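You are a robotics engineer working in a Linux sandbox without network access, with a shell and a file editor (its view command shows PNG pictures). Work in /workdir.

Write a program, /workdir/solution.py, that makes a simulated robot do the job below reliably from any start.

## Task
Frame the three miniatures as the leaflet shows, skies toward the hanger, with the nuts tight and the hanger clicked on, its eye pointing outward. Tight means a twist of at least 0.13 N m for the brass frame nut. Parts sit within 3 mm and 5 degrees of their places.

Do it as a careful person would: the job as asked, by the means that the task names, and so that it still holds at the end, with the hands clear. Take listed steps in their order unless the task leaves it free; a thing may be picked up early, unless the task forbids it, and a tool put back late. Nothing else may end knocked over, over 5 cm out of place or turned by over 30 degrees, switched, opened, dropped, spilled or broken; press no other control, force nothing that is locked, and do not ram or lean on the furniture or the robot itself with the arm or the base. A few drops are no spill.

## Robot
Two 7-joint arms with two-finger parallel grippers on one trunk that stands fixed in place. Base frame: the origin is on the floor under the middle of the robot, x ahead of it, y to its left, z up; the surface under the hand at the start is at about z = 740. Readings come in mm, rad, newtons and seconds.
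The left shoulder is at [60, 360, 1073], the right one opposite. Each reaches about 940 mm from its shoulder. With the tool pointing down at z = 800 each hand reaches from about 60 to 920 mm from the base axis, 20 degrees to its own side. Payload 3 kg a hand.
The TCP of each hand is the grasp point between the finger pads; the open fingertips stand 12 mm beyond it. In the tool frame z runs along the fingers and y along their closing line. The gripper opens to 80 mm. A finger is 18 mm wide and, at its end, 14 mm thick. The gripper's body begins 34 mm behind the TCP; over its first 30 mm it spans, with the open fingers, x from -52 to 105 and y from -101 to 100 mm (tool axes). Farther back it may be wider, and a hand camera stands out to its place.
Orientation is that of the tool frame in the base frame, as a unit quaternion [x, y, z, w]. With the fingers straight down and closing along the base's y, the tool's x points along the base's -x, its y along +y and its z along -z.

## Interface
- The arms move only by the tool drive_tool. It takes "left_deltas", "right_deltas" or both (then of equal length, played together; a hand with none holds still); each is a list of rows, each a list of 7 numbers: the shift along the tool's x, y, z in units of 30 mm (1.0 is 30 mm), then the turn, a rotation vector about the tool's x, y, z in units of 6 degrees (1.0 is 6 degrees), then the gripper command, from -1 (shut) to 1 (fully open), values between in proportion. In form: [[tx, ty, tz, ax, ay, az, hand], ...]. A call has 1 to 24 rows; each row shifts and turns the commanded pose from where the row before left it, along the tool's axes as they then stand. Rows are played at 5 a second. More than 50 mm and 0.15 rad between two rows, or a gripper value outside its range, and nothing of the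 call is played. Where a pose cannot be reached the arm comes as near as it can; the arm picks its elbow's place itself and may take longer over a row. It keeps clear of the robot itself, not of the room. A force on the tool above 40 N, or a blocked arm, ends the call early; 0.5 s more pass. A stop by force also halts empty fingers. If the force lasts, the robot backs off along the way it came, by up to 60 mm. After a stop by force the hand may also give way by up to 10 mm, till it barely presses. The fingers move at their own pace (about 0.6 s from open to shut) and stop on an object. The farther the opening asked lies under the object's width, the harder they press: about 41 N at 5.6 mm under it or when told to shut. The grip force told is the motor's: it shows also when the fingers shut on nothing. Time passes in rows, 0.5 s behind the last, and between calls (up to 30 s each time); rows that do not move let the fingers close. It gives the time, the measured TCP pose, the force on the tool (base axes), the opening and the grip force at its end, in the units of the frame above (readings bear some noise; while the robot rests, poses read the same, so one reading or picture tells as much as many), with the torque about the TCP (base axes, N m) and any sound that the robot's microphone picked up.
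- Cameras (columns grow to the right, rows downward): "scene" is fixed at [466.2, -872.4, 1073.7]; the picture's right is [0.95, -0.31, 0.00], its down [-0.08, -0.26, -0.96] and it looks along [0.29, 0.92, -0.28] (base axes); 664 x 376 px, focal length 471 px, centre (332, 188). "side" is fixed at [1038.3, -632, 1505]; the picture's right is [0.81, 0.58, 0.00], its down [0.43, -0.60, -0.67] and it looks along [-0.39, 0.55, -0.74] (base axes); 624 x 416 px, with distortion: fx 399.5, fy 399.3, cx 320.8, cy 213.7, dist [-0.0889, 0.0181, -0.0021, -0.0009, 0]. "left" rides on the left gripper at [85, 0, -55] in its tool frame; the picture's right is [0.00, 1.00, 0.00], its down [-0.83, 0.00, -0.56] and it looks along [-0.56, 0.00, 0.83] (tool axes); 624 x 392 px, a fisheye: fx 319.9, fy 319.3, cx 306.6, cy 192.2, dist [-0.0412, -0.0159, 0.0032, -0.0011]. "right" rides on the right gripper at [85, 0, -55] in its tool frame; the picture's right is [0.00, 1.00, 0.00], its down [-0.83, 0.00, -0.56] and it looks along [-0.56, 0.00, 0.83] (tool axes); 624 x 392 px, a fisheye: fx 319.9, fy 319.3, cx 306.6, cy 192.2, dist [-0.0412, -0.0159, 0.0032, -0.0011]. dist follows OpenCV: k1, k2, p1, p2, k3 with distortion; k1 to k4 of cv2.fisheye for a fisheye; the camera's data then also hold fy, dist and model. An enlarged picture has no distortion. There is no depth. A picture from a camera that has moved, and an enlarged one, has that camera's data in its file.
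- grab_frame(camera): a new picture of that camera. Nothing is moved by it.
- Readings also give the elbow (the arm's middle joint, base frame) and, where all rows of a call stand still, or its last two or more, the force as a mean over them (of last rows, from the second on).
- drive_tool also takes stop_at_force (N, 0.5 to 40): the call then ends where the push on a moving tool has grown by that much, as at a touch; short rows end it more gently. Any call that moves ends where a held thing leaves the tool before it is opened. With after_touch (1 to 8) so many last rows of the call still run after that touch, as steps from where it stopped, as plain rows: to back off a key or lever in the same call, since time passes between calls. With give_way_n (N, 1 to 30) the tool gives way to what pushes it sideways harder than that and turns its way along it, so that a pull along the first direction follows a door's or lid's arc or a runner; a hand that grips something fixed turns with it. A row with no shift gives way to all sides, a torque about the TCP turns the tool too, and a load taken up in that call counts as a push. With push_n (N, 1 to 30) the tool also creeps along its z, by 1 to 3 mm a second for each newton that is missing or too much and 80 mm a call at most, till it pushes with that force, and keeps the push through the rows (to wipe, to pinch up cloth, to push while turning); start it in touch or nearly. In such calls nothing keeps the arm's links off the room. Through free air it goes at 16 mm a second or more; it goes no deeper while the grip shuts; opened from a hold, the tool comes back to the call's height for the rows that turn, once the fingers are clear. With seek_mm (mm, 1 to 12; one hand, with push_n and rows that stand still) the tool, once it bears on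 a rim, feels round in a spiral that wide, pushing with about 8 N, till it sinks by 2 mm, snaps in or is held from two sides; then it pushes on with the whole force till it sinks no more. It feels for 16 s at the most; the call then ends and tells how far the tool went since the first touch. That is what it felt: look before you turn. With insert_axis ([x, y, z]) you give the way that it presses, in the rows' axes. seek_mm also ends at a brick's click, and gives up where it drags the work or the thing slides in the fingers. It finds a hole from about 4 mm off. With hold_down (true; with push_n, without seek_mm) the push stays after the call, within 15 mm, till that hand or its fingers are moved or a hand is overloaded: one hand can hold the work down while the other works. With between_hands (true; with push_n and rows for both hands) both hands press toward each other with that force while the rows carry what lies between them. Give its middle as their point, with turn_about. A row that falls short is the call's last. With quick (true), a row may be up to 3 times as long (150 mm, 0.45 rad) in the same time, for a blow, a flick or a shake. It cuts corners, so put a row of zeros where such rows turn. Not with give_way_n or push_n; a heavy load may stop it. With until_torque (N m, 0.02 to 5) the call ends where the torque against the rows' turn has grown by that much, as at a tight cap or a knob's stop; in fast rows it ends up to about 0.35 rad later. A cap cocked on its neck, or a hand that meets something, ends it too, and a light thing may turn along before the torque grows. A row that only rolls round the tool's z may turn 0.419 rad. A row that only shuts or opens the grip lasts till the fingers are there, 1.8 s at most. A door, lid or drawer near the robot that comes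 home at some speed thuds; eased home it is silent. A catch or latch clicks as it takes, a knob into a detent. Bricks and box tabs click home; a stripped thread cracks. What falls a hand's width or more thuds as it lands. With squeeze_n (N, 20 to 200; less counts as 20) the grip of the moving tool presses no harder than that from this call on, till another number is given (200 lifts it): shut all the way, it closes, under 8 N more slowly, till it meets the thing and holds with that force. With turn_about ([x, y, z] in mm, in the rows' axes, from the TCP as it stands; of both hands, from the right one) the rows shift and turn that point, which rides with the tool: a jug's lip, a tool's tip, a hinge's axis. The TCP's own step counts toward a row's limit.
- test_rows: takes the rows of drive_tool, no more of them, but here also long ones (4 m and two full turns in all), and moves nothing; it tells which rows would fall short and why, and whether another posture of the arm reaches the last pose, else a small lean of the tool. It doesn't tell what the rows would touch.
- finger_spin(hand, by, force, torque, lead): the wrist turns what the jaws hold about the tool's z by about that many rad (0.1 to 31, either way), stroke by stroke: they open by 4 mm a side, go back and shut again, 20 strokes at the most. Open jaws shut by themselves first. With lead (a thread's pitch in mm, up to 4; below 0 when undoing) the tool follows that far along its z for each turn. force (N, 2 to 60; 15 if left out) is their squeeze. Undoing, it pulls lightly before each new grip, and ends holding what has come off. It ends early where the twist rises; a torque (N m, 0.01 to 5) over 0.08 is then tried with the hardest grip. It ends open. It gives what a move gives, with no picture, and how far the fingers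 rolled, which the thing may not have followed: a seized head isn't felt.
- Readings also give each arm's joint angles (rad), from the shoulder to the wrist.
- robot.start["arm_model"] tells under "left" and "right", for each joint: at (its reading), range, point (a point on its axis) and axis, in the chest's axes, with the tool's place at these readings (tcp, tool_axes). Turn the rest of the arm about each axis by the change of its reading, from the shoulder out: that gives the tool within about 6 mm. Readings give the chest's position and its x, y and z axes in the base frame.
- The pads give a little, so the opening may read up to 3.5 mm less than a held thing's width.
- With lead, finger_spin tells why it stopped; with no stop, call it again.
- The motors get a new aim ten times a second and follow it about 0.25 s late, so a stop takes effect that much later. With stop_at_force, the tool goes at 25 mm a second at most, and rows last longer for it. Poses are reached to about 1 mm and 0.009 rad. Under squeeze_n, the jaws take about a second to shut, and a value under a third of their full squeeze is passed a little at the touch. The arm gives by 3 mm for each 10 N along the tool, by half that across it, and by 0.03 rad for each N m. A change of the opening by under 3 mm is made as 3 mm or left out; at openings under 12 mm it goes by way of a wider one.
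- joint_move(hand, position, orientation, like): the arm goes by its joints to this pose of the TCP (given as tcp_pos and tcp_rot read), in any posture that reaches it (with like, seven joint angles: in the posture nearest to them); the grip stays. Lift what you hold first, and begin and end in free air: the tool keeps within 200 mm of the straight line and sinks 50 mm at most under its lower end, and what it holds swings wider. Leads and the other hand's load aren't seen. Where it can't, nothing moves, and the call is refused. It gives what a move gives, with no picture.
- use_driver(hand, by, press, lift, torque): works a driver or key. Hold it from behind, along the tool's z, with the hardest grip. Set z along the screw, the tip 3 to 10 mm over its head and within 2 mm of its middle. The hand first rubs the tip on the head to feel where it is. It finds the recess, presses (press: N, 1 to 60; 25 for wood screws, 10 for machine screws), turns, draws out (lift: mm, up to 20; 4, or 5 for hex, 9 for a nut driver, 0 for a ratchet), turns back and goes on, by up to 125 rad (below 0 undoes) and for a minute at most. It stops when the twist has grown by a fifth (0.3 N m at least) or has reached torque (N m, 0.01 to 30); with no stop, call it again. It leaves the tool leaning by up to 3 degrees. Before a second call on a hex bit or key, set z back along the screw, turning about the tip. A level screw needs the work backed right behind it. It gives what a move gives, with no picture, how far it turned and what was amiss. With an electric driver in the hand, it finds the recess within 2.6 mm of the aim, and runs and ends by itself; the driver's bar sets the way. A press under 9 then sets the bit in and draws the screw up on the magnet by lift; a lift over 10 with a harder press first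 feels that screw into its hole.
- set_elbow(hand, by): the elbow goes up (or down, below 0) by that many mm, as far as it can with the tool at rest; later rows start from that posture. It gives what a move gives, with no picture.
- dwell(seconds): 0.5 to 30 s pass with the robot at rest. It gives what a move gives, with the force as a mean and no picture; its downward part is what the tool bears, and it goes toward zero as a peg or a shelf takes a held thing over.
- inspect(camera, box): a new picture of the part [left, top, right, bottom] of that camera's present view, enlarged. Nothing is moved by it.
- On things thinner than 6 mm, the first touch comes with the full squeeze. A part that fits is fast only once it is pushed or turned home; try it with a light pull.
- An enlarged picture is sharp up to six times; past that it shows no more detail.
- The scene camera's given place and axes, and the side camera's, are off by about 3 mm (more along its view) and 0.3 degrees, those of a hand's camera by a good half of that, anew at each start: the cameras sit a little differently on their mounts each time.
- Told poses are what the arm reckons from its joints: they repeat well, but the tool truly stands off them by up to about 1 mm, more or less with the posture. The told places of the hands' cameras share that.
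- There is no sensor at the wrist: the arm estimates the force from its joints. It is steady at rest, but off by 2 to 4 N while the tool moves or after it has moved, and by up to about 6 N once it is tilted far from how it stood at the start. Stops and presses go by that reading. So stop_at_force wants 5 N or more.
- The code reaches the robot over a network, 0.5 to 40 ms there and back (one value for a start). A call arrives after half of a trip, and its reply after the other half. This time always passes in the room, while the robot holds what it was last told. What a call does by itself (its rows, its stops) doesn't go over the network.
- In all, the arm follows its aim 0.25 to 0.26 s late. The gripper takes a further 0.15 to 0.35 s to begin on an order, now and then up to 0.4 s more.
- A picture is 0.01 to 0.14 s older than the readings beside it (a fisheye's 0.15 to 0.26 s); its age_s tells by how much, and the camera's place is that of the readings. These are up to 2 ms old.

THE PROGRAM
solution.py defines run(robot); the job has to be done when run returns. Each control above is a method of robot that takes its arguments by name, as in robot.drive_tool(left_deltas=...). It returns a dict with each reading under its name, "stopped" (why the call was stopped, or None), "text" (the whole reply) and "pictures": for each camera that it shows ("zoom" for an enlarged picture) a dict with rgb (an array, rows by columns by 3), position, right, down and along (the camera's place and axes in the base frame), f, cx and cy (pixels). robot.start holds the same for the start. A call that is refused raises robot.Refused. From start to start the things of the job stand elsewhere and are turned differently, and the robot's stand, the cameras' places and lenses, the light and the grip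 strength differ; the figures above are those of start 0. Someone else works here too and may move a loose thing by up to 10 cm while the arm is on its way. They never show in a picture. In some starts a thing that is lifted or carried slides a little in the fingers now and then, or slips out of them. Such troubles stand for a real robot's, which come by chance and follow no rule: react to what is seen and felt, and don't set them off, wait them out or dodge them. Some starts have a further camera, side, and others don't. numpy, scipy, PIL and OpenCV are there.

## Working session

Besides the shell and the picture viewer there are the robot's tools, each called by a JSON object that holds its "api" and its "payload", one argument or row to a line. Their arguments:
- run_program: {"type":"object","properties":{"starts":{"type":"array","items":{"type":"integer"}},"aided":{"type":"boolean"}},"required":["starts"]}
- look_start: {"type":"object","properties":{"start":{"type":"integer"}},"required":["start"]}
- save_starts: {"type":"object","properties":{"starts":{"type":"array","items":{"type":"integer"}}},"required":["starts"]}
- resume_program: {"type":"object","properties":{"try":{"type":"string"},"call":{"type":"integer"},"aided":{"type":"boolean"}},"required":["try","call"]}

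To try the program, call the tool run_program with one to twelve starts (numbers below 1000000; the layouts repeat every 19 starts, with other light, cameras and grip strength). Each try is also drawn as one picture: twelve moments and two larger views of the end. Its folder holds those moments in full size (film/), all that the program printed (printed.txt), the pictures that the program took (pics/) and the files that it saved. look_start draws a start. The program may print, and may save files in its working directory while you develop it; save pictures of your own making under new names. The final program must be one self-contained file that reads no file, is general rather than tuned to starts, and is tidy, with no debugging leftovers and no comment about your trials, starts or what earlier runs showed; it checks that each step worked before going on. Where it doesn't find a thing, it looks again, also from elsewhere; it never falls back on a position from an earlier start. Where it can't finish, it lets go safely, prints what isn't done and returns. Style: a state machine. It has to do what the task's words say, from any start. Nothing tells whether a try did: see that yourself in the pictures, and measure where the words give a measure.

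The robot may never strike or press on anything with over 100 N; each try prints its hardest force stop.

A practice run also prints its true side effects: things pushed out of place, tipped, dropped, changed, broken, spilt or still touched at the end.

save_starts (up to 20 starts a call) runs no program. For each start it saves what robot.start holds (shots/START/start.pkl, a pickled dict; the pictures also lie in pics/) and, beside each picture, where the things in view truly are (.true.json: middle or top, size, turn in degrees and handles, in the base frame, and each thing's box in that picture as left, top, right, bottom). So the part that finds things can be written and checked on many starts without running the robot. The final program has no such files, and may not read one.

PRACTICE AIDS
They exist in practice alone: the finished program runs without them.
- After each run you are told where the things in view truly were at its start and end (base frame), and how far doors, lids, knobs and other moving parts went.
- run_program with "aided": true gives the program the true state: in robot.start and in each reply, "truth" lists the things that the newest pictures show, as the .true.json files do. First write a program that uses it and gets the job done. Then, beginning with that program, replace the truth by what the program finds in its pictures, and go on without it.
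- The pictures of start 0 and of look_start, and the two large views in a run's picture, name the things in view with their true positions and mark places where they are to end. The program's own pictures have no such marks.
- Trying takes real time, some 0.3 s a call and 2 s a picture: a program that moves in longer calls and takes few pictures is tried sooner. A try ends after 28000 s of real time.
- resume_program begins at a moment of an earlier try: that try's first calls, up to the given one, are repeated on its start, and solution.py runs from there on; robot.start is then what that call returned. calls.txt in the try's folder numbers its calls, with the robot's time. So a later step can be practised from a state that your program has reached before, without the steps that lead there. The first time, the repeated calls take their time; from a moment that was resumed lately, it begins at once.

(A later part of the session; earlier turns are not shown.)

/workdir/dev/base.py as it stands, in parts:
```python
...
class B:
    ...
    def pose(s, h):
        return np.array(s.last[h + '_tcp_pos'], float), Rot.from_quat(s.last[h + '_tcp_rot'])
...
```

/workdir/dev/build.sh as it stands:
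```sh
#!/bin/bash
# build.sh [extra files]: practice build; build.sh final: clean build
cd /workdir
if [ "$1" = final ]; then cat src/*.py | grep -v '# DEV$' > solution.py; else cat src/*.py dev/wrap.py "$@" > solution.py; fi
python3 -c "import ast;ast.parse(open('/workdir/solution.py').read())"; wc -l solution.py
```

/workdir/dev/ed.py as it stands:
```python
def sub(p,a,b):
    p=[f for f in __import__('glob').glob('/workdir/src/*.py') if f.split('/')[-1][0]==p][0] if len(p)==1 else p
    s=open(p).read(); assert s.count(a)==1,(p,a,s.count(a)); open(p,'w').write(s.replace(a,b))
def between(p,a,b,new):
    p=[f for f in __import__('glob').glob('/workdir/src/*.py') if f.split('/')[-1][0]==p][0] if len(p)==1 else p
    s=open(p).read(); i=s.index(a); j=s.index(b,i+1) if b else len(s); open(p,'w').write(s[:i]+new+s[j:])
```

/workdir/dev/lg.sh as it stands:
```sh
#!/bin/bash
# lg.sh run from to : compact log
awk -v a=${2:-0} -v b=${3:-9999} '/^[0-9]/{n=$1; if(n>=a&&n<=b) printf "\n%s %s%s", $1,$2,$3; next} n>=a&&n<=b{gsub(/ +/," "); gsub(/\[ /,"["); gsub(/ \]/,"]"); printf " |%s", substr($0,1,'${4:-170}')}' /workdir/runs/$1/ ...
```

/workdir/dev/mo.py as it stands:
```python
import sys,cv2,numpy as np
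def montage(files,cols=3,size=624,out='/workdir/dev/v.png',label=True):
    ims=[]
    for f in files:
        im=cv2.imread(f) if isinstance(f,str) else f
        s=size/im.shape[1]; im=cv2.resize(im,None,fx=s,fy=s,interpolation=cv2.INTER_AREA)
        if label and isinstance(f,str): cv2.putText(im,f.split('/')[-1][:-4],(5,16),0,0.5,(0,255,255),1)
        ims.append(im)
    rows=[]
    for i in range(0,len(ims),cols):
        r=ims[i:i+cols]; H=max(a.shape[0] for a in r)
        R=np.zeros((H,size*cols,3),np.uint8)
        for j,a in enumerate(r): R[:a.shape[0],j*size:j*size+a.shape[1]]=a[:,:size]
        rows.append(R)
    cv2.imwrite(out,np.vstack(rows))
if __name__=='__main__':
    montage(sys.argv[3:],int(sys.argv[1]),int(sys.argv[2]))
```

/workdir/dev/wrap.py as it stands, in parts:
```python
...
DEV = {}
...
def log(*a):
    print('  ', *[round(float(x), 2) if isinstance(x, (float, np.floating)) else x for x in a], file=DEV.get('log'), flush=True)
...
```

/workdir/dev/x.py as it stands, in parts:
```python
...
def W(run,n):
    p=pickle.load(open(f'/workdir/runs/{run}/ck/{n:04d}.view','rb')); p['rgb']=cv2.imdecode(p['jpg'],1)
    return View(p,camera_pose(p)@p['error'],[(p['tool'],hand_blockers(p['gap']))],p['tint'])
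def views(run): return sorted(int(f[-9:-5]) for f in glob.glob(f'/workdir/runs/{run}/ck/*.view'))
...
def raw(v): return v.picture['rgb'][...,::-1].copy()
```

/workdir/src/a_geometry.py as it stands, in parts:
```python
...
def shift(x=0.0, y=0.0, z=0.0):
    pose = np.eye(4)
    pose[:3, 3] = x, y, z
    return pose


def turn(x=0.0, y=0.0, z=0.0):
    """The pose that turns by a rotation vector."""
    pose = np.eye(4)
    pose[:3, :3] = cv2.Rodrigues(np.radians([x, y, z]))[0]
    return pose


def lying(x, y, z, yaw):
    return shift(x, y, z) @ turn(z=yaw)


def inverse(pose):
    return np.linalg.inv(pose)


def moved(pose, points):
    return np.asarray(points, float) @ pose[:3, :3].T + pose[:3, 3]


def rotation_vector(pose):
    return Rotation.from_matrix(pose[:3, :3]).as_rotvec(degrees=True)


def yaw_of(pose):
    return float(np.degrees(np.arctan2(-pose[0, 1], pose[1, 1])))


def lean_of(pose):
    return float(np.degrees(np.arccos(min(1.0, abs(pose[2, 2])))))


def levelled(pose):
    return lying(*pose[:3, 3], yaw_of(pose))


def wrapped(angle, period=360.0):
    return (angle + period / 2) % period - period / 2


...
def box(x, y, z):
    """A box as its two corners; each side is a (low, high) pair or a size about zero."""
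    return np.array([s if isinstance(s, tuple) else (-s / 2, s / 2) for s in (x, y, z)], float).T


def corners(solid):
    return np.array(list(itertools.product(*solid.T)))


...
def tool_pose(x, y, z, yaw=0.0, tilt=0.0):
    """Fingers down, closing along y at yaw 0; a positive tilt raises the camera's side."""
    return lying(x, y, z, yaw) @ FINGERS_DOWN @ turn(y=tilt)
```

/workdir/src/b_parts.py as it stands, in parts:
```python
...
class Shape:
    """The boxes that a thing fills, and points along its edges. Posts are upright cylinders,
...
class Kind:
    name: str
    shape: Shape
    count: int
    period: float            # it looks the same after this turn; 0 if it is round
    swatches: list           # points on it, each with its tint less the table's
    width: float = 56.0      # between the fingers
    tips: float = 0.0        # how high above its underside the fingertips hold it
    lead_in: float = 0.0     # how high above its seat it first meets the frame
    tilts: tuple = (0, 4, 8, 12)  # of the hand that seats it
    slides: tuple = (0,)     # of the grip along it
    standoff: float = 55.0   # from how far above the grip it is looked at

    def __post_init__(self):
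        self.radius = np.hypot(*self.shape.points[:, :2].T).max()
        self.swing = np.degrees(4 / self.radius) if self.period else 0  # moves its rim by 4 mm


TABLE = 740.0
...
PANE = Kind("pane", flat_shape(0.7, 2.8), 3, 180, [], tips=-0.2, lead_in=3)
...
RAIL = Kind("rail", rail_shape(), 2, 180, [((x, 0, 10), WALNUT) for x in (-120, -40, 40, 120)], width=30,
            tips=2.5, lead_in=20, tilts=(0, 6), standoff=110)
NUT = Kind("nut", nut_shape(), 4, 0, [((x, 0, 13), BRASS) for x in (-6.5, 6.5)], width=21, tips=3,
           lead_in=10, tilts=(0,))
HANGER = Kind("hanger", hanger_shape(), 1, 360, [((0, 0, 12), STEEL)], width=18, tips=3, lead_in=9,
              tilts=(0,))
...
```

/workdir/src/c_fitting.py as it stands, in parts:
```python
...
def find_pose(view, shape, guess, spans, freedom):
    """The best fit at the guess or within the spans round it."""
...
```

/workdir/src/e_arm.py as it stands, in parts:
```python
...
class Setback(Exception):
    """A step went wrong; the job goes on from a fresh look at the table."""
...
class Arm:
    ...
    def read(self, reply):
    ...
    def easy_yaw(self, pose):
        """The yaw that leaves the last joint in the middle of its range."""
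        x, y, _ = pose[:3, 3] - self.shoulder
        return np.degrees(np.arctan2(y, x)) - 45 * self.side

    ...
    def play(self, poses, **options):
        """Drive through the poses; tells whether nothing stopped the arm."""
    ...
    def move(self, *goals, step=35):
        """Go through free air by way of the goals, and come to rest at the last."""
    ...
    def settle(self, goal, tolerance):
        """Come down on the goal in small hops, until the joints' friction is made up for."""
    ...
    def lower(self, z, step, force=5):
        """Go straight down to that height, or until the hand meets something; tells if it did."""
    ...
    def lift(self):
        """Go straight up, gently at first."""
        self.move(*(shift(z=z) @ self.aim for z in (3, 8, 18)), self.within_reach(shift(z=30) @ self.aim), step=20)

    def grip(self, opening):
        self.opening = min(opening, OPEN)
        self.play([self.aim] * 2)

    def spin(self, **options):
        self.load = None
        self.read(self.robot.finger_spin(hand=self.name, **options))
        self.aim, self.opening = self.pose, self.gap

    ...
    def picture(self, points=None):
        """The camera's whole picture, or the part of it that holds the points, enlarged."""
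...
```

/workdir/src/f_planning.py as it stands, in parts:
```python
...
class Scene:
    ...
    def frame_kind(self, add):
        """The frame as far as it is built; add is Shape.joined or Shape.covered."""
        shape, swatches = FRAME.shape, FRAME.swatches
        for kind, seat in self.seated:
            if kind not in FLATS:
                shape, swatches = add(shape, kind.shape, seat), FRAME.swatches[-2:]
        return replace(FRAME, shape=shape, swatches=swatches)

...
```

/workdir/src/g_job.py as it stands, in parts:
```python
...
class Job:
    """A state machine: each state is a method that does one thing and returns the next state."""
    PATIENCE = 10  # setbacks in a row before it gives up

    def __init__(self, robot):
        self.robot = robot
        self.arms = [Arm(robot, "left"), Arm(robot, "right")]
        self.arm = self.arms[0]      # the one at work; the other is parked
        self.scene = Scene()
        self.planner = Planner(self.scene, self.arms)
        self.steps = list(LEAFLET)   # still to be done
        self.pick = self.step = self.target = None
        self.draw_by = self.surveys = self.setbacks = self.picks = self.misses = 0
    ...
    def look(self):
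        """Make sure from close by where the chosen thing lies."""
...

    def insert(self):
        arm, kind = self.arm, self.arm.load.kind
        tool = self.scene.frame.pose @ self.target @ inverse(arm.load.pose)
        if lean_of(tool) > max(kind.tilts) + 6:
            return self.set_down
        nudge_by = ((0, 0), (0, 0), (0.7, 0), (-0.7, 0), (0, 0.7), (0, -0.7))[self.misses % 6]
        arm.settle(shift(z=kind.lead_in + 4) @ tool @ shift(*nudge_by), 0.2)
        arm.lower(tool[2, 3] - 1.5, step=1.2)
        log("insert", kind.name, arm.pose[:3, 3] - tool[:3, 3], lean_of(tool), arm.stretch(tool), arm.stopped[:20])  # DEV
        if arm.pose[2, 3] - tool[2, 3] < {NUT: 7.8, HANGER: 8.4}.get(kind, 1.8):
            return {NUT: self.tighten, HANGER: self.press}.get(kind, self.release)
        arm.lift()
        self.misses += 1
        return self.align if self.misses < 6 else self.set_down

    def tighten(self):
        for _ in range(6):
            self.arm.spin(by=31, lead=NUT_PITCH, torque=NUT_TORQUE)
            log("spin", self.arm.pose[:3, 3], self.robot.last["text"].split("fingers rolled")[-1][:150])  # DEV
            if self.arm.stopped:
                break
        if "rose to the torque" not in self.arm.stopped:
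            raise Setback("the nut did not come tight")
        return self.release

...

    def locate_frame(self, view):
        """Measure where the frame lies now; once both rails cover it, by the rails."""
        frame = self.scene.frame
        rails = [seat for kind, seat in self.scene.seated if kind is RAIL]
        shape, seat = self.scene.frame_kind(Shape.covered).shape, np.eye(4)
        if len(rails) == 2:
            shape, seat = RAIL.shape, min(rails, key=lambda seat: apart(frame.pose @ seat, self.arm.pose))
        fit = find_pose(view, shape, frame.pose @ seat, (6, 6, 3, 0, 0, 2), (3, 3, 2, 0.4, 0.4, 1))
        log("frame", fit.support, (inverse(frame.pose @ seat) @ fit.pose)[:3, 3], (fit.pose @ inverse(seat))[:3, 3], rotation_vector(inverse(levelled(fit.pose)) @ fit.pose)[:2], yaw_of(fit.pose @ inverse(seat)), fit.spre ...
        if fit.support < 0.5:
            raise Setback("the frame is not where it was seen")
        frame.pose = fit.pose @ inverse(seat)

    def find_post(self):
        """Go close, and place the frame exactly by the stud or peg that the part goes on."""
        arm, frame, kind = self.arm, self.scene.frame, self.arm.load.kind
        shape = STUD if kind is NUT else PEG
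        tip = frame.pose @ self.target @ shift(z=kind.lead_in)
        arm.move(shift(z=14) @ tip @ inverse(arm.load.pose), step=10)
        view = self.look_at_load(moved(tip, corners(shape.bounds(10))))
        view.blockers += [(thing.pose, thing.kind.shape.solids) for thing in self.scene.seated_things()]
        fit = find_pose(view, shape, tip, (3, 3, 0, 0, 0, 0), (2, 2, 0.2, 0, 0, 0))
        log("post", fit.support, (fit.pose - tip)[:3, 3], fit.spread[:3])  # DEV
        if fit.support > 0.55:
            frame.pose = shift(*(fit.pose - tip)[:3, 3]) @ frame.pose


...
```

```bash
cd /workdir; grep -E 'lifted|still' runs/011_start21/log.txt | head -4; cat > /tmp/e.py <<'E'
exec(open('dev/ed.py').read())
between('g','    def insert(self):','    def tighten','''    def insert(self):
        """Lower the part until it touches; if that is too early, try again a little aside."""
        arm, kind = self.arm, self.arm.load.kind
        tool = self.scene.frame.pose @ self.target @ inverse(arm.load.pose)
        if lean_of(tool) > max(kind.tilts) + 6:
            return self.set_down
        above, deep_enough = shift(z=kind.lead_in + 4) @ tool, tool[2, 3] + kind.slack
        if kind is PANE:  # its pocket is too shallow to go by sight, so the rim is felt first
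            arm.move(above @ shift(y=3.5), step=15)
            arm.lower(tool[2, 3] - 4, step=1.0, force=6)
            deep_enough = arm.pose[2, 3] - 1.5
            log("rim", arm.pose[2, 3] - tool[2, 3])  # DEV
        arm.settle(above @ shift(*self.NUDGES[self.misses]), 0.2)
        arm.lower(tool[2, 3] - 4, step=1.2, force=7)
        log("insert", kind.name, arm.pose[:3, 3] - tool[:3, 3], wrapped(yaw_of(arm.pose) - yaw_of(tool)), lean_of(tool), arm.stopped[:16])  # DEV
        if arm.pose[2, 3] < deep_enough:
            return {NUT: self.tighten, HANGER: self.press}.get(kind, self.release)
        arm.lift()
        self.misses += 1
        return self.align if self.misses < len(self.NUDGES) else self.set_down

''')
sub('g','''gives up
''','''gives up
    NUDGES = ((0, 0), (0, 0), (0.7, 0), (-0.7, 0), (0, 0.7), (0, -0.7))
''')
between('g','    def locate_frame','    def find_post','''    def locate_frame(self, view):
        """Measure where the frame lies now; once both rails cover it, by the parts in it too."""
        frame = self.scene.frame
        covered = sum(kind is RAIL for kind, _ in self.scene.seated) == RAIL.count
        shape = self.scene.frame_kind(Shape.joined if covered else Shape.covered).shape
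        guess = lying(*frame.pose[:2, 3], TABLE + 2, yaw_of(frame.pose))
        fit = find_pose(view, shape, guess, (6, 6, 3, 0, 0, 2), (3, 3, 2, 0.4, 0.4, 1))
        log("frame", fit.support, (inverse(frame.pose) @ fit.pose)[:2, 3], fit.pose[2, 3], rotation_vector(inverse(levelled(fit.pose)) @ fit.pose)[:2], yaw_of(fit.pose))  # DEV
        if fit.support < 0.55:
            raise Setback("the frame is not where it was seen")
        frame.pose = fit.pose

''')
sub('b','''    tilts: tuple = (0''','''    slack: float = 3.0       # how high above its seat it may seem to stop and yet be in
    tilts: tuple = (0''')
sub('b','lead_in=20, tilts','lead_in=20, slack=2.2, tilts')
sub('b','lead_in=10, tilts','lead_in=10, slack=7.8, tilts')
sub('b','''              tilts=(0,))''','''              slack=8.4, tilts=(0,))''')
E
python3 /tmp/e.py
cat > dev/e9.py <<'E'
def extra(): return ' | '.join(l for l in DEV['robot'].last['text'].split('\n') if not l.startswith(('left_', 'right_', 'chest', 'time:', 'left joints', 'right joints', 'stops so far')))[:400]
def true_near(name, p):
    t = min([t for t in DEV['truth'] if t['name'].endswith(name)], key=lambda t: np.hypot(*(t['centre'] - p)[:2]))
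    return list(t['centre']), t['foot_top_z'], t['yaw']
LEAFLET = LEAFLET[13:]
Job.PATIENCE = 4
def press(self):
    arm = self.arm; h = arm.name
    tool = self.scene.frame.pose @ self.target @ inverse(arm.load.pose); p = tool[:3, 3]
    def rep(w):
        e = extra(); F = self.robot.last[h + '_ft_force']; arm.look(moved(tool, corners(box(60, 60, 30)))); log(w, arm.pose[:3, 3] - p, F, e, true_near('hanger', p), true_near('back', p))
    rep('touch')
    for f in (8, 14, 20, 28):
        arm.play([arm.aim] * 6, push_n=f); arm.aim = arm.pose; rep(f'push{f}')
    arm.play([shift(z=z) @ arm.aim for z in (1, 2, 3, 4, 5, 6, 6, 6)]); rep('pull')
    arm.lower(p[2] - 6, 1.0); rep('down')
    return self.release
Job.press = press
E
dev/build.sh dev/e9.py
```

```text
   still [-4.31  1.05 -1.54]
   lifted [-0.2  0.   0.4]
   still [-1.2   2.1  -0.53]
   lifted [-0.2  0.  -0.2]
1487 solution.py
```

{"api": "run_program", "payload": {
  "starts": [23,24],
  "aided": true
}}

```text
start 23: the program ran to its end; ended at 1189 s after 207 calls; force stops 0; side effects: frame hanger is still touched; picture: runs/013_start23/film.png
truly, at the start (base frame, mm): frame back middle [590.0, 200.0, 763.0], turned -90.0 degrees; pink dawn miniature middle [514.0, 519.0, 754.0], turned -87.0 degrees; cream spacer middle [403.0, 598.0, 754.0], turned -90.0 degrees; clear pane middle [627.0, 598.0, 753.0], turned -90.0 degrees; blue noon miniature middle [515.0, 422.0, 754.0], turned -90.0 degrees; cream spacer middle [398.0, 514.0, 754.0], turned -89.0 degrees; clear pane middle [629.0, 502.0, 753.0], turned -87.0 degrees; orange dusk miniature middle [511.0, 604.0, 754.0], turned -85.0 degrees; cream spacer middle [407.0, 410.0, 754.0], turned -89.0 degrees; clear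 pane middle [627.0, 413.0, 753.0], turned -89.0 degrees; short frame bar middle [585.0, -7.0, 748.0], turned -117.0 degrees; short frame bar middle [600.0, -78.0, 748.0], turned -91.0 degrees; short frame bar middle [768.0, -94.0, 748.0], turned 112.0 degrees; short frame bar middle [687.0, -166.0, 748.0], turned -91.0 degrees; long frame rail middle [346.0, 224.0, 745.0], turned -90.0 degrees; long frame rail middle [430.0, 215.0, 745.0], turned -90.0 degrees
truly, at the end (base frame, mm): frame back middle [578.0, 199.0, 763.0], turned -91.0 degrees; pink dawn miniature middle [514.0, 519.0, 754.0], turned -87.0 degrees; cream spacer middle [403.0, 598.0, 754.0], turned -90.0 degrees; clear pane middle [627.0, 598.0, 753.0], turned -90.0 degrees; blue noon miniature middle [515.0, 422.0, 754.0], turned -90.0 degrees; cream spacer middle [398.0, 514.0, 754.0], turned -89.0 degrees; clear pane middle [629.0, 502.0, 753.0], turned -87.0 degrees; orange dusk miniature middle [511.0, 604.0, 754.0], turned -85.0 degrees; cream spacer middle [407.0, 410.0, 754.0], turned -89.0 degrees; clear pane middle [627.0, 413.0, 753.0], turned -89.0 degrees; short frame bar middle [585.0, -7.0, 748.0], turned -117.0 degrees; short frame bar middle [600.0, -78.0, 748.0], turned -91.0 degrees; short frame bar middle [768.0, -94.0, 748.0], turned 112.0 degrees; short frame bar middle [687.0, -166.0, 748.0], turned -91.0 degrees; long frame rail middle [614.0, 200.0, 769.0], turned -91.0 degrees; long frame rail middle [512.0, 200.0, 769.0], turned -91.0 degrees
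CRASH ValueError('min() iterable argument is empty')

start 24: the program ran to its end; ended at 1110 s after 210 calls; force stops 0; side effects: frame hanger is still touched; picture: runs/013_start24/film.png
truly, at the start (base frame, mm): frame back middle [690.0, 100.0, 763.0], turned -90.0 degrees; pink dawn miniature middle [615.0, 410.0, 754.0], turned -90.0 degrees; cream spacer middle [504.0, 485.0, 754.0], turned -93.0 degrees; clear pane middle [727.0, 490.0, 753.0], turned -90.0 degrees; blue noon miniature middle [615.0, 322.0, 754.0], turned -90.0 degrees; cream spacer middle [503.0, 410.0, 754.0], turned -90.0 degrees; clear pane middle [727.0, 410.0, 753.0], turned -90.0 degrees; orange dusk miniature middle [615.0, 498.0, 754.0], turned -90.0 degrees; cream spacer middle [498.0, 331.0, 754.0], turned -91.0 degrees; clear pane middle [726.0, 322.0, 753.0], turned -90.0 degrees; short frame bar middle [704.0, -116.0, 748.0], turned -74.0 degrees; short frame bar middle [799.0, -239.0, 748.0], turned -97.0 degrees; short frame bar middle [580.0, -206.0, 748.0], turned 3.0 degrees; short frame bar middle [608.0, -350.0, 748.0], turned 75.0 degrees; long frame rail middle [487.0, 82.0, 745.0], turned -87.0 degrees; long frame rail middle [540.0, 95.0, 745.0], turned -90.0 degrees
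truly, at the end (base frame, mm): frame back middle [680.0, 100.0, 763.0], turned -89.0 degrees; pink dawn miniature middle [615.0, 410.0, 754.0], turned -90.0 degrees; cream spacer middle [504.0, 485.0, 754.0], turned -93.0 degrees; clear pane middle [727.0, 490.0, 753.0], turned -90.0 degrees; blue noon miniature middle [615.0, 322.0, 754.0], turned -90.0 degrees; cream spacer middle [503.0, 410.0, 754.0], turned -90.0 degrees; clear pane middle [727.0, 410.0, 753.0], turned -90.0 degrees; orange dusk miniature middle [615.0, 498.0, 754.0], turned -90.0 degrees; cream spacer middle [498.0, 331.0, 754.0], turned -91.0 degrees; clear pane middle [726.0, 322.0, 753.0], turned -90.0 degrees; short frame bar middle [704.0, -116.0, 748.0], turned -74.0 degrees; short frame bar middle [799.0, -239.0, 748.0], turned -97.0 degrees; short frame bar middle [580.0, -206.0, 748.0], turned 3.0 degrees; short frame bar middle [608.0, -350.0, 748.0], turned 75.0 degrees; long frame rail middle [715.0, 101.0, 769.0], turned -89.0 degrees; long frame rail middle [614.0, 99.0, 769.0], turned -89.0 degrees
CRASH ValueError('min() iterable argument is empty')
```

```bash
cd /workdir; dev/lg.sh 013_start23 0 999 230 | grep -v -E ' (plan|look|grasp|survey)\[' | head -36
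```

```text
0 prepare[13] | calibrate left 0.97 [1.12 -0.8 -1.27] [-0.07 -0.04 -0.09] | calibrate right 0.98 [1.08 2.06 3.6] [0.02 -0. -0.03]
31 align[13] | held 0.94 [-0.37 -0.95 -0.22] [0.05 0.12 -0.11] | frame 0.95 [1.36 0.93] 742.9 [0.12 0.02] 0.12
33 insert[13] | settle 5 [-0.14 -0.28 0.58] 0.05 | insert rail [0.36 0.12 -0.02] 0.05 0.25 stopped in row 2
42 check[13] | frame 0.95 [0.15 0.42] 741.95 [0.03 -0.19] 0.04 | check rail 0.94 [0.54 -0.42 0.77] [-0.03 -0.7 0.26] 0.18
54 align[14] | held 0.91 [0.12 0.12 0.23] [0.03 0.11 0.03] | frame 0.98 [-1.44 -0.62] 742.25 [0.18 -0.02] 0.24
56 insert[14] | settle 1 [0.02 0.2 0.25] 0.11 | insert rail [0.92 0.5 0.45] 0.11 0.4 stopped in row 2
61 check[14] | frame 0.91 [0.16 -0.12] 742.44 [0.13 0.35] 0.3 | check rail 0.95 [0.97 -0.05 0.58] [0.06 -0.19 0.09] 0.27
73 align[15] | held 0.9 [1.1 0.34 0.09] [-0.11 -0.46 -0.] | frame 0.82 [1.37 0.78] 743.23 [0.08 -0.07] 0.36 | held 0.98 [-0.05 -0.29 0.17] [0.16 0.45 -0.] | post 0.92 [-0.55 0.1 0.03] [0.02 0.18 0.19]
77 insert[15] | settle 4 [0.24 -0.29 0.62] 0.29 | insert nut [0.04 -0.19 6.62] 0.29 0.4 stopped in row 8
83 tighten[15] | spin [524.5 123. 793.8] : 18.675 |strokes: 7 | spin [524.4 122.2 791.8] : 15.708 |strokes: 6 | spin [524.9 121.4 790.9] : 4.992 |strokes: 5 |stopped: the twist at the wrist rose to the torque asked for
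87 check[15] | frame 0.69 [-0.25 -3.76] 743.72 [-0.15 0.38] 0.56 | check nut 0.87 [0.26 0.54 -1.04] [0.25 -0.78 0.] 0.34
101 align[16] | held 0.9 [-0.49 -0.93 -1.56] [0.06 -0.29 0.] | frame 0.76 [0.21 0.89] 742.91 [0.19 0.11] 0.72 | held 0.95 [-0.03 0.64 0.75] [-0.17 0.32 -0.] | post 0.86 [-1.12 -0.25 0.04] [0.06 0.18 0.19]
105 insert[16] | settle 1 [-0.18 -0.12 -0.16] 0.02 | insert nut [0.02 -0.02 6.34] 0.02 0.51 stopped in row 8
108 tighten[16] | spin [624.2 122.3 794.3] : 18.675 |strokes: 7 | spin [620.5 123.7 792.5] : 15.708 |strokes: 6 | spin [619.8 122.9 792.5] : 9.477 |strokes: 7 | spin [617.9 121.3 794.4] : 13.683 |strokes: 8 | spin [616.7 120.9 794.9] : 4.8 |strokes: 4 |stopped: the twist at the wrist rose to the torque asked for
114 check[16] | frame 0.83 [-6.3 0.94] 742.42 [0.16 0.34] -1.65 | check nut 0.93 [-0.56 -0.13 0.9] [-0.88 0.13 -0.] 0.37
128 align[17] | held 0.87 [1.21 0.16 -0.42] [-0.11 0.43 0.] | frame 0.85 [1.78 0.43] 742.48 [0.23 -0.13] -1.43 | held 0.96 [-0.35 -0.43 0.89] [0.29 -0.59 -0.] | post 0.9 [-0.33 0.83 0.03] [0.1 0.17 0.19]
133 insert[17] | settle 3 [-0.1 0.25 -0.22] 0.13 | insert nut [-0. 0.05 6.78] 0.21 0.41 stopped in row 1
138 tighten[17] | spin [518.8 276.1 793.6] : 18.151 |strokes: 7 | spin [519.2 276.2 791.] : 15.708 |strokes: 6 | spin [518.9 276.8 790.2] : 15.708 |strokes: 6 | spin [518.8 276.9 789.9] : 5.603 |strokes: 4 |stopped: the twist at the wrist rose to the torque asked for
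143 check[17] | frame 0.84 [-3.2 -0.39] 742.62 [0.24 0.08] -1.58 | check nut 0.93 [-0.01 0.34 0.3] [-0.4 -0.04 -0.] 0.39
155 set_down[18] | set_down [474. -152. 740.] 0.43
172 align[18] | held 0.84 [-0.19 -0.99 -0.96] [-0. -0.18 -0.] | frame 0.87 [0.45 -0.56] 742.58 [-0.01 -0.36] -1.6 | held 0.93 [-0.11 1.09 0.86] [-0.3 0.16 -0.] | post 0.87 [-0.01 0.06 0.03] [0.02 0.19 0.19]
176 insert[18] | settle 6 [-0.26 -0.15 -0.29] 0.35 | insert nut [-0.26 0.15 6.31] 0.25 0.28 stopped in row 8
184 tighten[18] | spin [618.3 273.6 793.] : 18.85 |strokes: 7 | spin [615.2 275. 792.1] : 15.533 |strokes: 6 | spin [615.3 274.7 792.4] : 4.608 |strokes: 4 |stopped: the twist at the wrist rose to the torque asked for
188 check[18] | frame 0.91 [-3.49 0.27] 742.93 [0.06 0.1] -0.59 | check nut 0.98 [-0.07 -0.14 0.56] [-0.27 0.07 -0.] 0.23
199 align[19] | held 0.76 [1.01 -0.25 -0.94] [0. 0.6 -0.01] | frame 0.79 [0.32 -1.05] 742.22 [0.42 -0.49] -0.28 | held 0.92 [-0.12 -0.05 0.35] [-0.11 -0.5 -0.09] | post 0.62 [-1.38 -0.21 -0.03] [0.23 0.04 0.2]
203 insert[19] | settle 1 [-0.21 -0.03 -0.45] 0.06 | insert hanger [0.89 0.07 0.15] 0.06 0.69 stopped in row 1
206 press[19] |Traceback (most recent call last): | File "solution.py", line 1466, in run | job.run() | ~~~~~~~^^ | File "solution.py", line 1070, in run | state = state() | File "solution.py", line 1481, in press | rep('touch') | ~~~^^^^^^^^^ | File "solution.py", line 1480, in rep | e = extra(); F = self.robot.last[h + '_ft_force']; arm.look(moved(tool, corners(box(60, 60, 30)))); log(w, arm.pose[:3, 3] - p, F, e, true_near('hanger', p), true_near('back', p)) | ~~~~~~~~~^^^^^^^^^^^^^ | File "solution.py", line 1472, in true_near | t = min([t for t in DEV['truth'] if t['name'].endswith(name)], key=lambda t: np.hypot(*(t['centre'] - p)[:2])) |ValueError: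 min() iterable argument is empty
```

```bash
cd /workdir; export OMP_NUM_THREADS=1; grep -E 'finger_spin' runs/013_start24/log_calls.txt | cut -c1-200 | sed 's/finger_spin//; s/stopped: the twist at the wrist//'; for s in 23 24; do tail -2 runs/013_start$s/log_calls.txt | cut -c1-330; done; grep -i -h -E 'click|sound|heard|thud|crack' runs/01*/log_calls.txt | cut -c1-250 | head -5; dev/lg.sh 013_start24 0 999 100 | grep -E ' (align|insert)\[19'
cat > /tmp/a.py <<'E'
exec(open('dev/x.py').read())
ims=[]
for r in('013_start23','013_start24'):
    vs=views(r); ims+=[raw(W(r,n)) for n in vs[-3:]]
    for n in vs[-3:-2]:
        print([ (t['name'],t['centre'].tolist(),t['foot_top_z']) for t in W(r,n).picture['truth'] if 'nut' in t['name'] or 'hanger' in t['name']])
print([t for t in W(r,vs[-1]).picture['truth']])
montage(ims,3,500)
E
python3 /tmp/a.py
```

```text
77  left [725.2, 176.4, 793.9] [-0.3, -1.4, 2.2] [0.16, 0.05, 0.09] 32.0 fingers rolled: 18.675 | strokes: 7
78  left [724.6, 176.7, 793.1] [-0.8, -0.5, 3.6] [0.1, 0.07, 0.03] 32.0 fingers rolled: 15.708 | strokes: 6
79  left [723.8, 176.6, 794.6] [-1.0, -0.5, 2.2] [0.1, 0.0, -0.01] 31.4 fingers rolled: 7.261 | strokes: 6 |  rose to the torque asked for
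116  left [618.5, 175.9, 793.3] [-1.9, -1.5, 0.7] [0.16, -0.04, -0.01] 32.0 fingers rolled: 18.85 | strokes: 7
117  left [615.3, 176.9, 791.1] [0.0, -0.2, 2.7] [0.01, 0.12, 0.06] 32.0 fingers rolled: 15.708 | strokes: 6
118  left [614.1, 176.2, 791.2] [-0.1, 0.3, -0.8] [-0.02, 0.04, -0.11] 32.0 fingers rolled: 8.36 | strokes: 10
119  left [614.1, 175.9, 791.5] [-2.3, -2.1, 1.8] [0.27, -0.18, 0.01] 32.0 fingers rolled: 0.681 | strokes: 2 |  rose to the torque asked for
141  right [617.8, 23.0, 793.7] [0.4, -1.6, -2.4] [0.14, 0.11, 0.09] 32.0 fingers rolled: 18.675 | strokes: 7
142  right [618.1, 23.2, 790.9] [1.3, -3.2, -2.1] [0.17, 0.13, -0.08] 32.0 fingers rolled: 15.708 | strokes: 6
143  right [617.9, 22.2, 790.2] [0.5, -1.9, -1.5] [0.08, 0.08, -0.07] 31.7 fingers rolled: 3.665 | strokes: 4 |  rose to the torque asked for
167  left [718.5, 24.7, 793.5] [0.5, 1.0, 1.2] [-0.17, 0.22, 0.0] 32.0 fingers rolled: 18.5 | strokes: 7
168  left [717.3, 25.0, 791.9] [-1.2, -1.5, 0.3] [0.14, 0.04, -0.09] 32.0 fingers rolled: 15.708 | strokes: 6
169  left [717.0, 25.5, 792.6] [0.7, 0.4, 2.6] [0.04, 0.17, 0.06] 32.0 fingers rolled: 4.468 | strokes: 4 |  rose to the torque asked for
205 drive_tool left [642.8, 198.1, 780.9] [-0.5, 1.1, 1.4] [-0.1, -0.03, 0.06] 17.2 
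206 drive_tool left [643.9, 198.2, 768.5] [-0.7, 0.7, 1.3] [-0.05, -0.2, 0.06] 17.2 stopped in row 15 (left hand): the force on the tool changed by as much as was asked; the commanded pose now lies on the row's line, as far along as the tool got
208 drive_tool left [745.4, 101.2, 780.6] [0.3, -2.1, 1.1] [0.14, 0.2, 0.03] 17.2 
209 drive_tool left [746.1, 101.5, 774.7] [0.1, 0.3, 4.2] [-0.12, 0.02, -0.01] 17.2 stopped in row 8 (left hand): the force on the tool changed by as much as was asked; the commanded pose now lies on the row's line, as far along as the tool got
198 align[19] | held 0.85 [0.58 0.28 -0.68] [-0.04 0.18 -0.02] | frame 0.73 [-0.62 0.84] 741.98 [-0.06 -0.38] 0.96 | held 0.9 [-0.28 -0.04 0.22] [-0.06 -0.23 -0.08] | post 0.75 [0.05 0.15 -0.07] [0.21 0.04 0.19]
202 insert[19] | settle 5 [0.03 -0.28 -0.1] -0.09 | insert hanger [0.73 0.02 7.] -0.09 0.27 stopped in row 8
[]
[]
[{'name': 'frame back', 'centre': [680.0, 100.0, 763.0], 'size': [274.0, 162.0, 42.0], 'yaw': -89.0, 'tilt': 0, 'foot_top_z': [742.0, 784.0]}, {'name': 'pink dawn miniature', 'centre': [615.0, 410.0, 754.0], 'size': [56.0, 80.0, 5.0], 'yaw': -90.0, 'tilt': 0, 'foot_top_z': [752.0, 757.0]}, {'name': 'cream spacer', 'centre': [504.0, 485.0, 754.0], 'size': [56.0, 80.0, 4.0], 'yaw': -93.0, 'tilt': 0, 'foot_top_z': [752.0, 756.0]}, {'name': 'clear pane', 'centre': [727.0, 490.0, 753.0], 'size': [56.0, 80.0, 3.0], 'yaw': -90.0, 'tilt': 0, 'foot_top_z': [752.0, 755.0]}, {'name': 'blue noon miniature', 'centre': [615.0, 322.0, 754.0], 'size': [56.0, 80.0, 5.0], 'yaw': -90.0, 'tilt': 0, 'foot_top_z': [752.0, 757.0]}, {'name': 'cream spacer', 'centre': [503.0, 410.0, 754.0], 'size': [56.0, 80.0, 4.0], 'yaw': -90.0, 'tilt': 0, 'foot_top_z': [752.0, 756.0]}, {'name': 'clear pane', 'centre': [727.0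, 410.0, 753.0], 'size': [56.0, 80.0, 3.0], 'yaw': -90.0, 'tilt': 0, 'foot_top_z': [752.0, 755.0]}, {'name': 'orange dusk miniature', 'centre': [615.0, 498.0, 754.0], 'size': [56.0, 80.0, 5.0], 'yaw': -90.0, 'tilt': 0, 'foot_top_z': [752.0, 757.0]}, {'name': 'cream spacer', 'centre': [498.0, 331.0, 754.0], 'size': [56.0, 80.0, 4.0], 'yaw': -91.0, 'tilt': 0, 'foot_top_z': [752.0, 756.0]}, {'name': 'clear pane', 'centre': [726.0, 322.0, 753.0], 'size': [56.0, 80.0, 3.0], 'yaw': -90.0, 'tilt': 0, 'foot_top_z': [752.0, 755.0]}, {'name': 'short frame bar', 'centre': [704.0, -116.0, 748.0], 'size': [26.0, 132.0, 17.0], 'yaw': -74.0, 'tilt': 0, 'foot_top_z': [740.0, 757.0]}, {'name': 'short frame bar', 'centre': [799.0, -239.0, 748.0], 'size': [26.0, 132.0, 17.0], 'yaw': -97.0, 'tilt': 0, 'foot_top_z': [740.0, 757.0]}, {'name': 'short frame bar', 'centre': [580.0, -206.0, 748.0], 'size': [26.0, 132.0, 17.0], 'yaw': 3.0, 'tilt': 0, 'foot_top_z': [740.0, 757.0]}, {'name': 'short frame bar', 'centre': [608.0, -350.0, 748.0], 'size': [26.0, 132.0, 17.0], 'yaw': 75.0, 'tilt': 0, 'foot_top_z': [740.0, 757.0]}, {'name': 'long frame rail', 'centre': [715.0, 101.0, 769.0], 'size': [274.0, 30.0, 10.0], 'yaw': -89.0, 'tilt': 0, 'foot_top_z': [764.0, 774.0]}, {'name': 'long frame rail', 'centre': [614.0, 99.0, 769.0], 'size': [274.0, 30.0, 10.0], 'yaw': -89.0, 'tilt': 0, 'foot_top_z': [764.0, 774.0]}]
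```

View /workdir/dev/v.png

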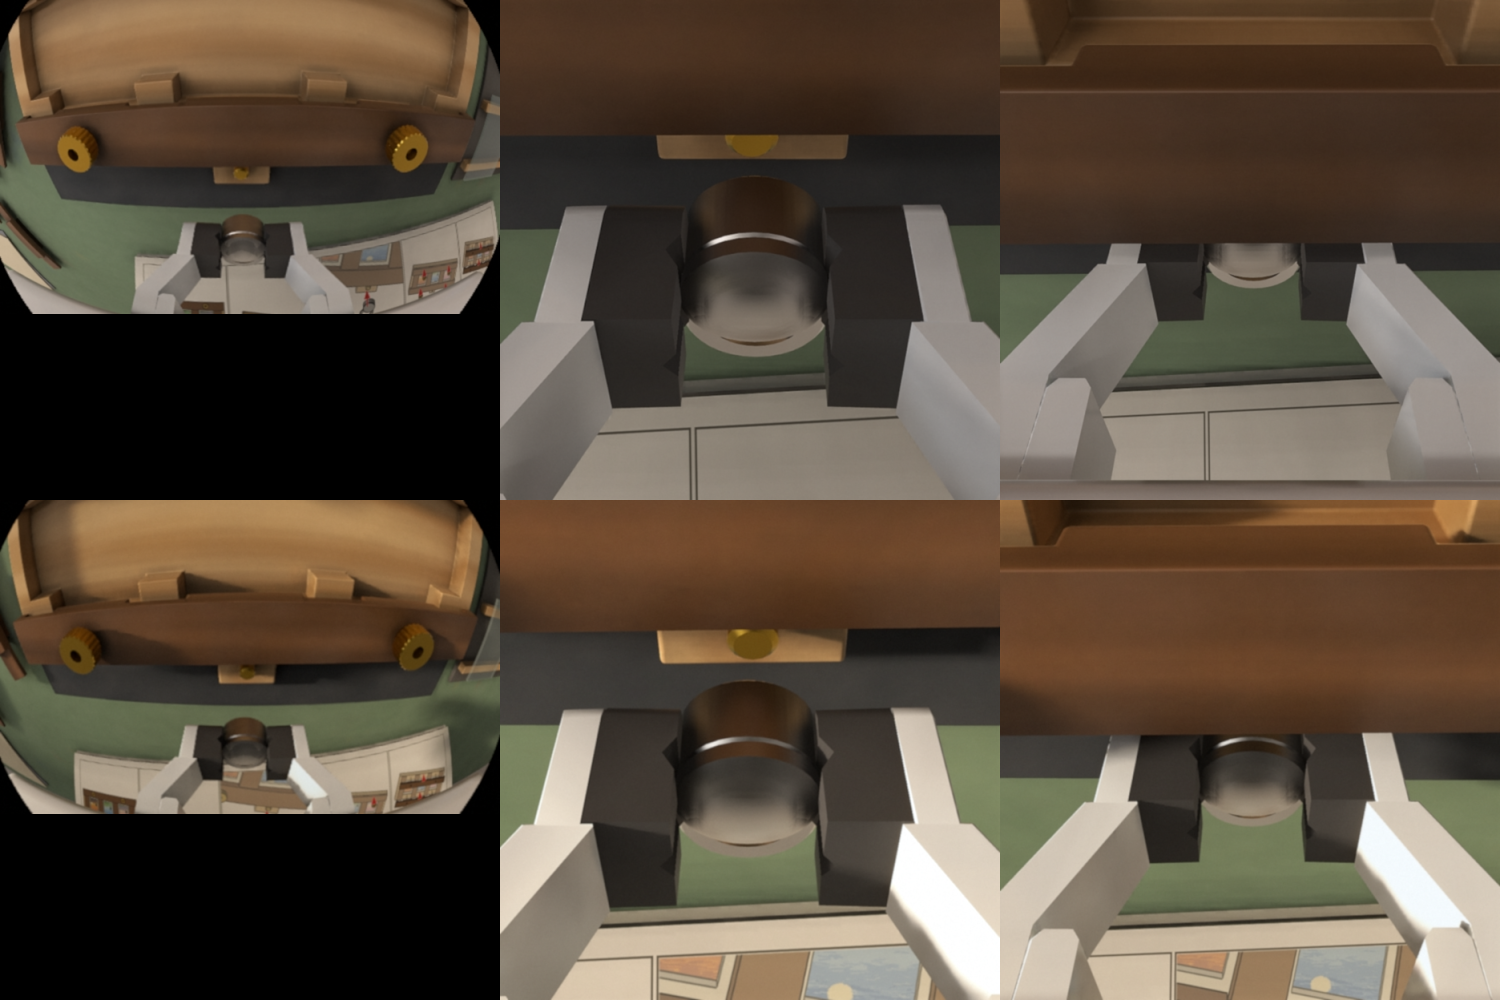

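```bash
cd /workdir; cat > dev/e9.py <<'E'
def extra(): return ' | '.join(l for l in DEV['robot'].last['text'].split('\n') if not l.startswith(('left_', 'right_', 'chest', 'time:', 'left joints', 'right joints', 'stops so far')))[:200]
def true_near(name, p):
    c = [t for t in DEV['truth'] if t['name'].endswith(name)]
    if not c: return None
    t = min(c, key=lambda t: np.hypot(*(t['centre'] - p)[:2]))
    return list(t['centre'])[:2], t['foot_top_z'], t['yaw']
LEAFLET = [LEAFLET[i] for i in (19, 13, 15, 18)]
Job.PATIENCE = 4
def press(self):
    arm = self.arm; h = arm.name
    tool = self.scene.frame.pose @ self.target @ inverse(arm.load.pose); p = tool[:3, 3]
    def rep(w):
        e = extra(); F = self.robot.last[h + '_ft_force']; arm.look(moved(tool, corners(box(60, 60, 30)))); log(w, arm.pose[:3, 3] - p, F, e, true_near('hanger', p), true_near('back', p))
    rep('touch')
    for f in (8, 14, 20, 28):
        arm.play([arm.aim] * 6, push_n=f); arm.aim = arm.pose; rep(f'push{f}')
    arm.play([shift(z=z) @ arm.aim for z in (1, 2, 3, 4, 5, 6, 7, 8, 8, 8)]); rep('pull')
    arm.lower(p[2] - 6, 1.0); rep('down')
    return self.release
Job.press = press
_tighten = Job.tighten
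def tighten(self):
    arm = self.arm; h = arm.name
    tool = self.scene.frame.pose @ self.target @ inverse(arm.load.pose)
    _tighten(self)
    arm.move(tool_pose(*arm.pose[:2, 3], tool[2, 3] + 1.5, arm.easy_yaw(arm.pose) + 90))
    arm.grip(0); y0 = yaw_of(arm.pose); out = []
    for d in [0] + [1.5] * 10 + [4] * 8 + [8] * 18:
        arm.play([arm.aim @ turn(z=d)] * 3, push_n=12)
        arm.aim = shift(z=arm.pose[2, 3] - arm.aim[2, 3]) @ arm.aim
        out.append('%.0f:%.2f' % (wrapped(y0 - yaw_of(arm.pose)), self.robot.last[h + '_torque'][2]) + (extra() if 'sound' in extra() or 'crack' in extra() else ''))
    arm.look(); log('curve', *out, arm.pose[:3, 3] - tool[:3, 3], true_near('back', tool[:3, 3]), extra())
    return self.release
Job.tighten = tighten
E
dev/build.sh dev/e9.py
```

```text
1503 solution.py
```

{"api": "run_program", "payload": {
  "starts": [23,24],
  "aided": true
}}

```text
start 23: the program ran to its end; ended at 711 s after 231 calls; force stops 0; side effects: none; picture: runs/014_start23/film.png
truly, at the start (base frame, mm): frame back middle [590.0, 200.0, 763.0], turned -90.0 degrees; pink dawn miniature middle [514.0, 519.0, 754.0], turned -87.0 degrees; cream spacer middle [403.0, 598.0, 754.0], turned -90.0 degrees; clear pane middle [627.0, 598.0, 753.0], turned -90.0 degrees; blue noon miniature middle [515.0, 422.0, 754.0], turned -90.0 degrees; cream spacer middle [398.0, 514.0, 754.0], turned -89.0 degrees; clear pane middle [629.0, 502.0, 753.0], turned -87.0 degrees; orange dusk miniature middle [511.0, 604.0, 754.0], turned -85.0 degrees; cream spacer middle [407.0, 410.0, 754.0], turned -89.0 degrees; clear pane middle [627.0, 413.0, 753.0], turned -89.0 degrees; short frame bar middle [585.0, -7.0, 748.0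], turned -117.0 degrees; short frame bar middle [600.0, -78.0, 748.0], turned -91.0 degrees; short frame bar middle [768.0, -94.0, 748.0], turned 112.0 degrees; short frame bar middle [687.0, -166.0, 748.0], turned -91.0 degrees; long frame rail middle [346.0, 224.0, 745.0], turned -90.0 degrees; long frame rail middle [430.0, 215.0, 745.0], turned -90.0 degrees
truly, at the end (base frame, mm): frame back middle [587.0, 201.0, 763.0], turned -90.0 degrees; pink dawn miniature middle [514.0, 519.0, 754.0], turned -87.0 degrees; cream spacer middle [403.0, 598.0, 754.0], turned -90.0 degrees; clear pane middle [627.0, 598.0, 753.0], turned -90.0 degrees; blue noon miniature middle [515.0, 422.0, 754.0], turned -90.0 degrees; cream spacer middle [398.0, 514.0, 754.0], turned -89.0 degrees; clear pane middle [629.0, 502.0, 753.0], turned -87.0 degrees; orange dusk miniature middle [511.0, 604.0, 754.0], turned -85.0 degrees; cream spacer middle [407.0, 410.0, 754.0], turned -89.0 degrees; clear pane middle [627.0, 413.0, 753.0], turned -89.0 degrees; short frame bar middle [585.0, -7.0, 748.0], turned -117.0 degrees; short frame bar middle [600.0, -78.0, 748.0], turned -91.0 degrees; short frame bar middle [768.0, -94.0, 748.0], turned 112.0 degrees; short frame bar middle [687.0, -166.0, 748.0], turned -91.0 degrees; long frame rail middle [346.0, 224.0, 745.0], turned -90.0 degrees; long frame rail middle [624.0, 200.0, 769.0], turned -90.0 degrees
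The miniatures are framed, the nuts are tight and the hanger is on.

start 24: the program ran to its end; ended at 701 s after 226 calls; force stops 0; side effects: none; picture: runs/014_start24/film.png
truly, at the start (base frame, mm): frame back middle [690.0, 100.0, 763.0], turned -90.0 degrees; pink dawn miniature middle [615.0, 410.0, 754.0], turned -90.0 degrees; cream spacer middle [504.0, 485.0, 754.0], turned -93.0 degrees; clear pane middle [727.0, 490.0, 753.0], turned -90.0 degrees; blue noon miniature middle [615.0, 322.0, 754.0], turned -90.0 degrees; cream spacer middle [503.0, 410.0, 754.0], turned -90.0 degrees; clear pane middle [727.0, 410.0, 753.0], turned -90.0 degrees; orange dusk miniature middle [615.0, 498.0, 754.0], turned -90.0 degrees; cream spacer middle [498.0, 331.0, 754.0], turned -91.0 degrees; clear pane middle [726.0, 322.0, 753.0], turned -90.0 degrees; short frame bar middle [704.0, -116.0, 748.0], turned -74.0 degrees; short frame bar middle [799.0, -239.0, 748.0], turned -97.0 degrees; short frame bar middle [580.0, -206.0, 748.0], turned 3.0 degrees; short frame bar middle [608.0, -350.0, 748.0], turned 75.0 degrees; long frame rail middle [487.0, 82.0, 745.0], turned -87.0 degrees; long frame rail middle [540.0, 95.0, 745.0], turned -90.0 degrees
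truly, at the end (base frame, mm): frame back middle [687.0, 98.0, 763.0], turned -91.0 degrees; pink dawn miniature middle [615.0, 410.0, 754.0], turned -90.0 degrees; cream spacer middle [504.0, 485.0, 754.0], turned -93.0 degrees; clear pane middle [727.0, 490.0, 753.0], turned -90.0 degrees; blue noon miniature middle [615.0, 322.0, 754.0], turned -90.0 degrees; cream spacer middle [503.0, 410.0, 754.0], turned -90.0 degrees; clear pane middle [727.0, 410.0, 753.0], turned -90.0 degrees; orange dusk miniature middle [615.0, 498.0, 754.0], turned -90.0 degrees; cream spacer middle [498.0, 331.0, 754.0], turned -91.0 degrees; clear pane middle [726.0, 322.0, 753.0], turned -90.0 degrees; short frame bar middle [704.0, -116.0, 748.0], turned -74.0 degrees; short frame bar middle [799.0, -239.0, 748.0], turned -97.0 degrees; short frame bar middle [580.0, -206.0, 748.0], turned 3.0 degrees; short frame bar middle [608.0, -350.0, 748.0], turned 75.0 degrees; long frame rail middle [487.0, 82.0, 745.0], turned -87.0 degrees; long frame rail middle [722.0, 98.0, 769.0], turned -91.0 degrees
The miniatures are framed, the nuts are tight and the hanger is on.
```

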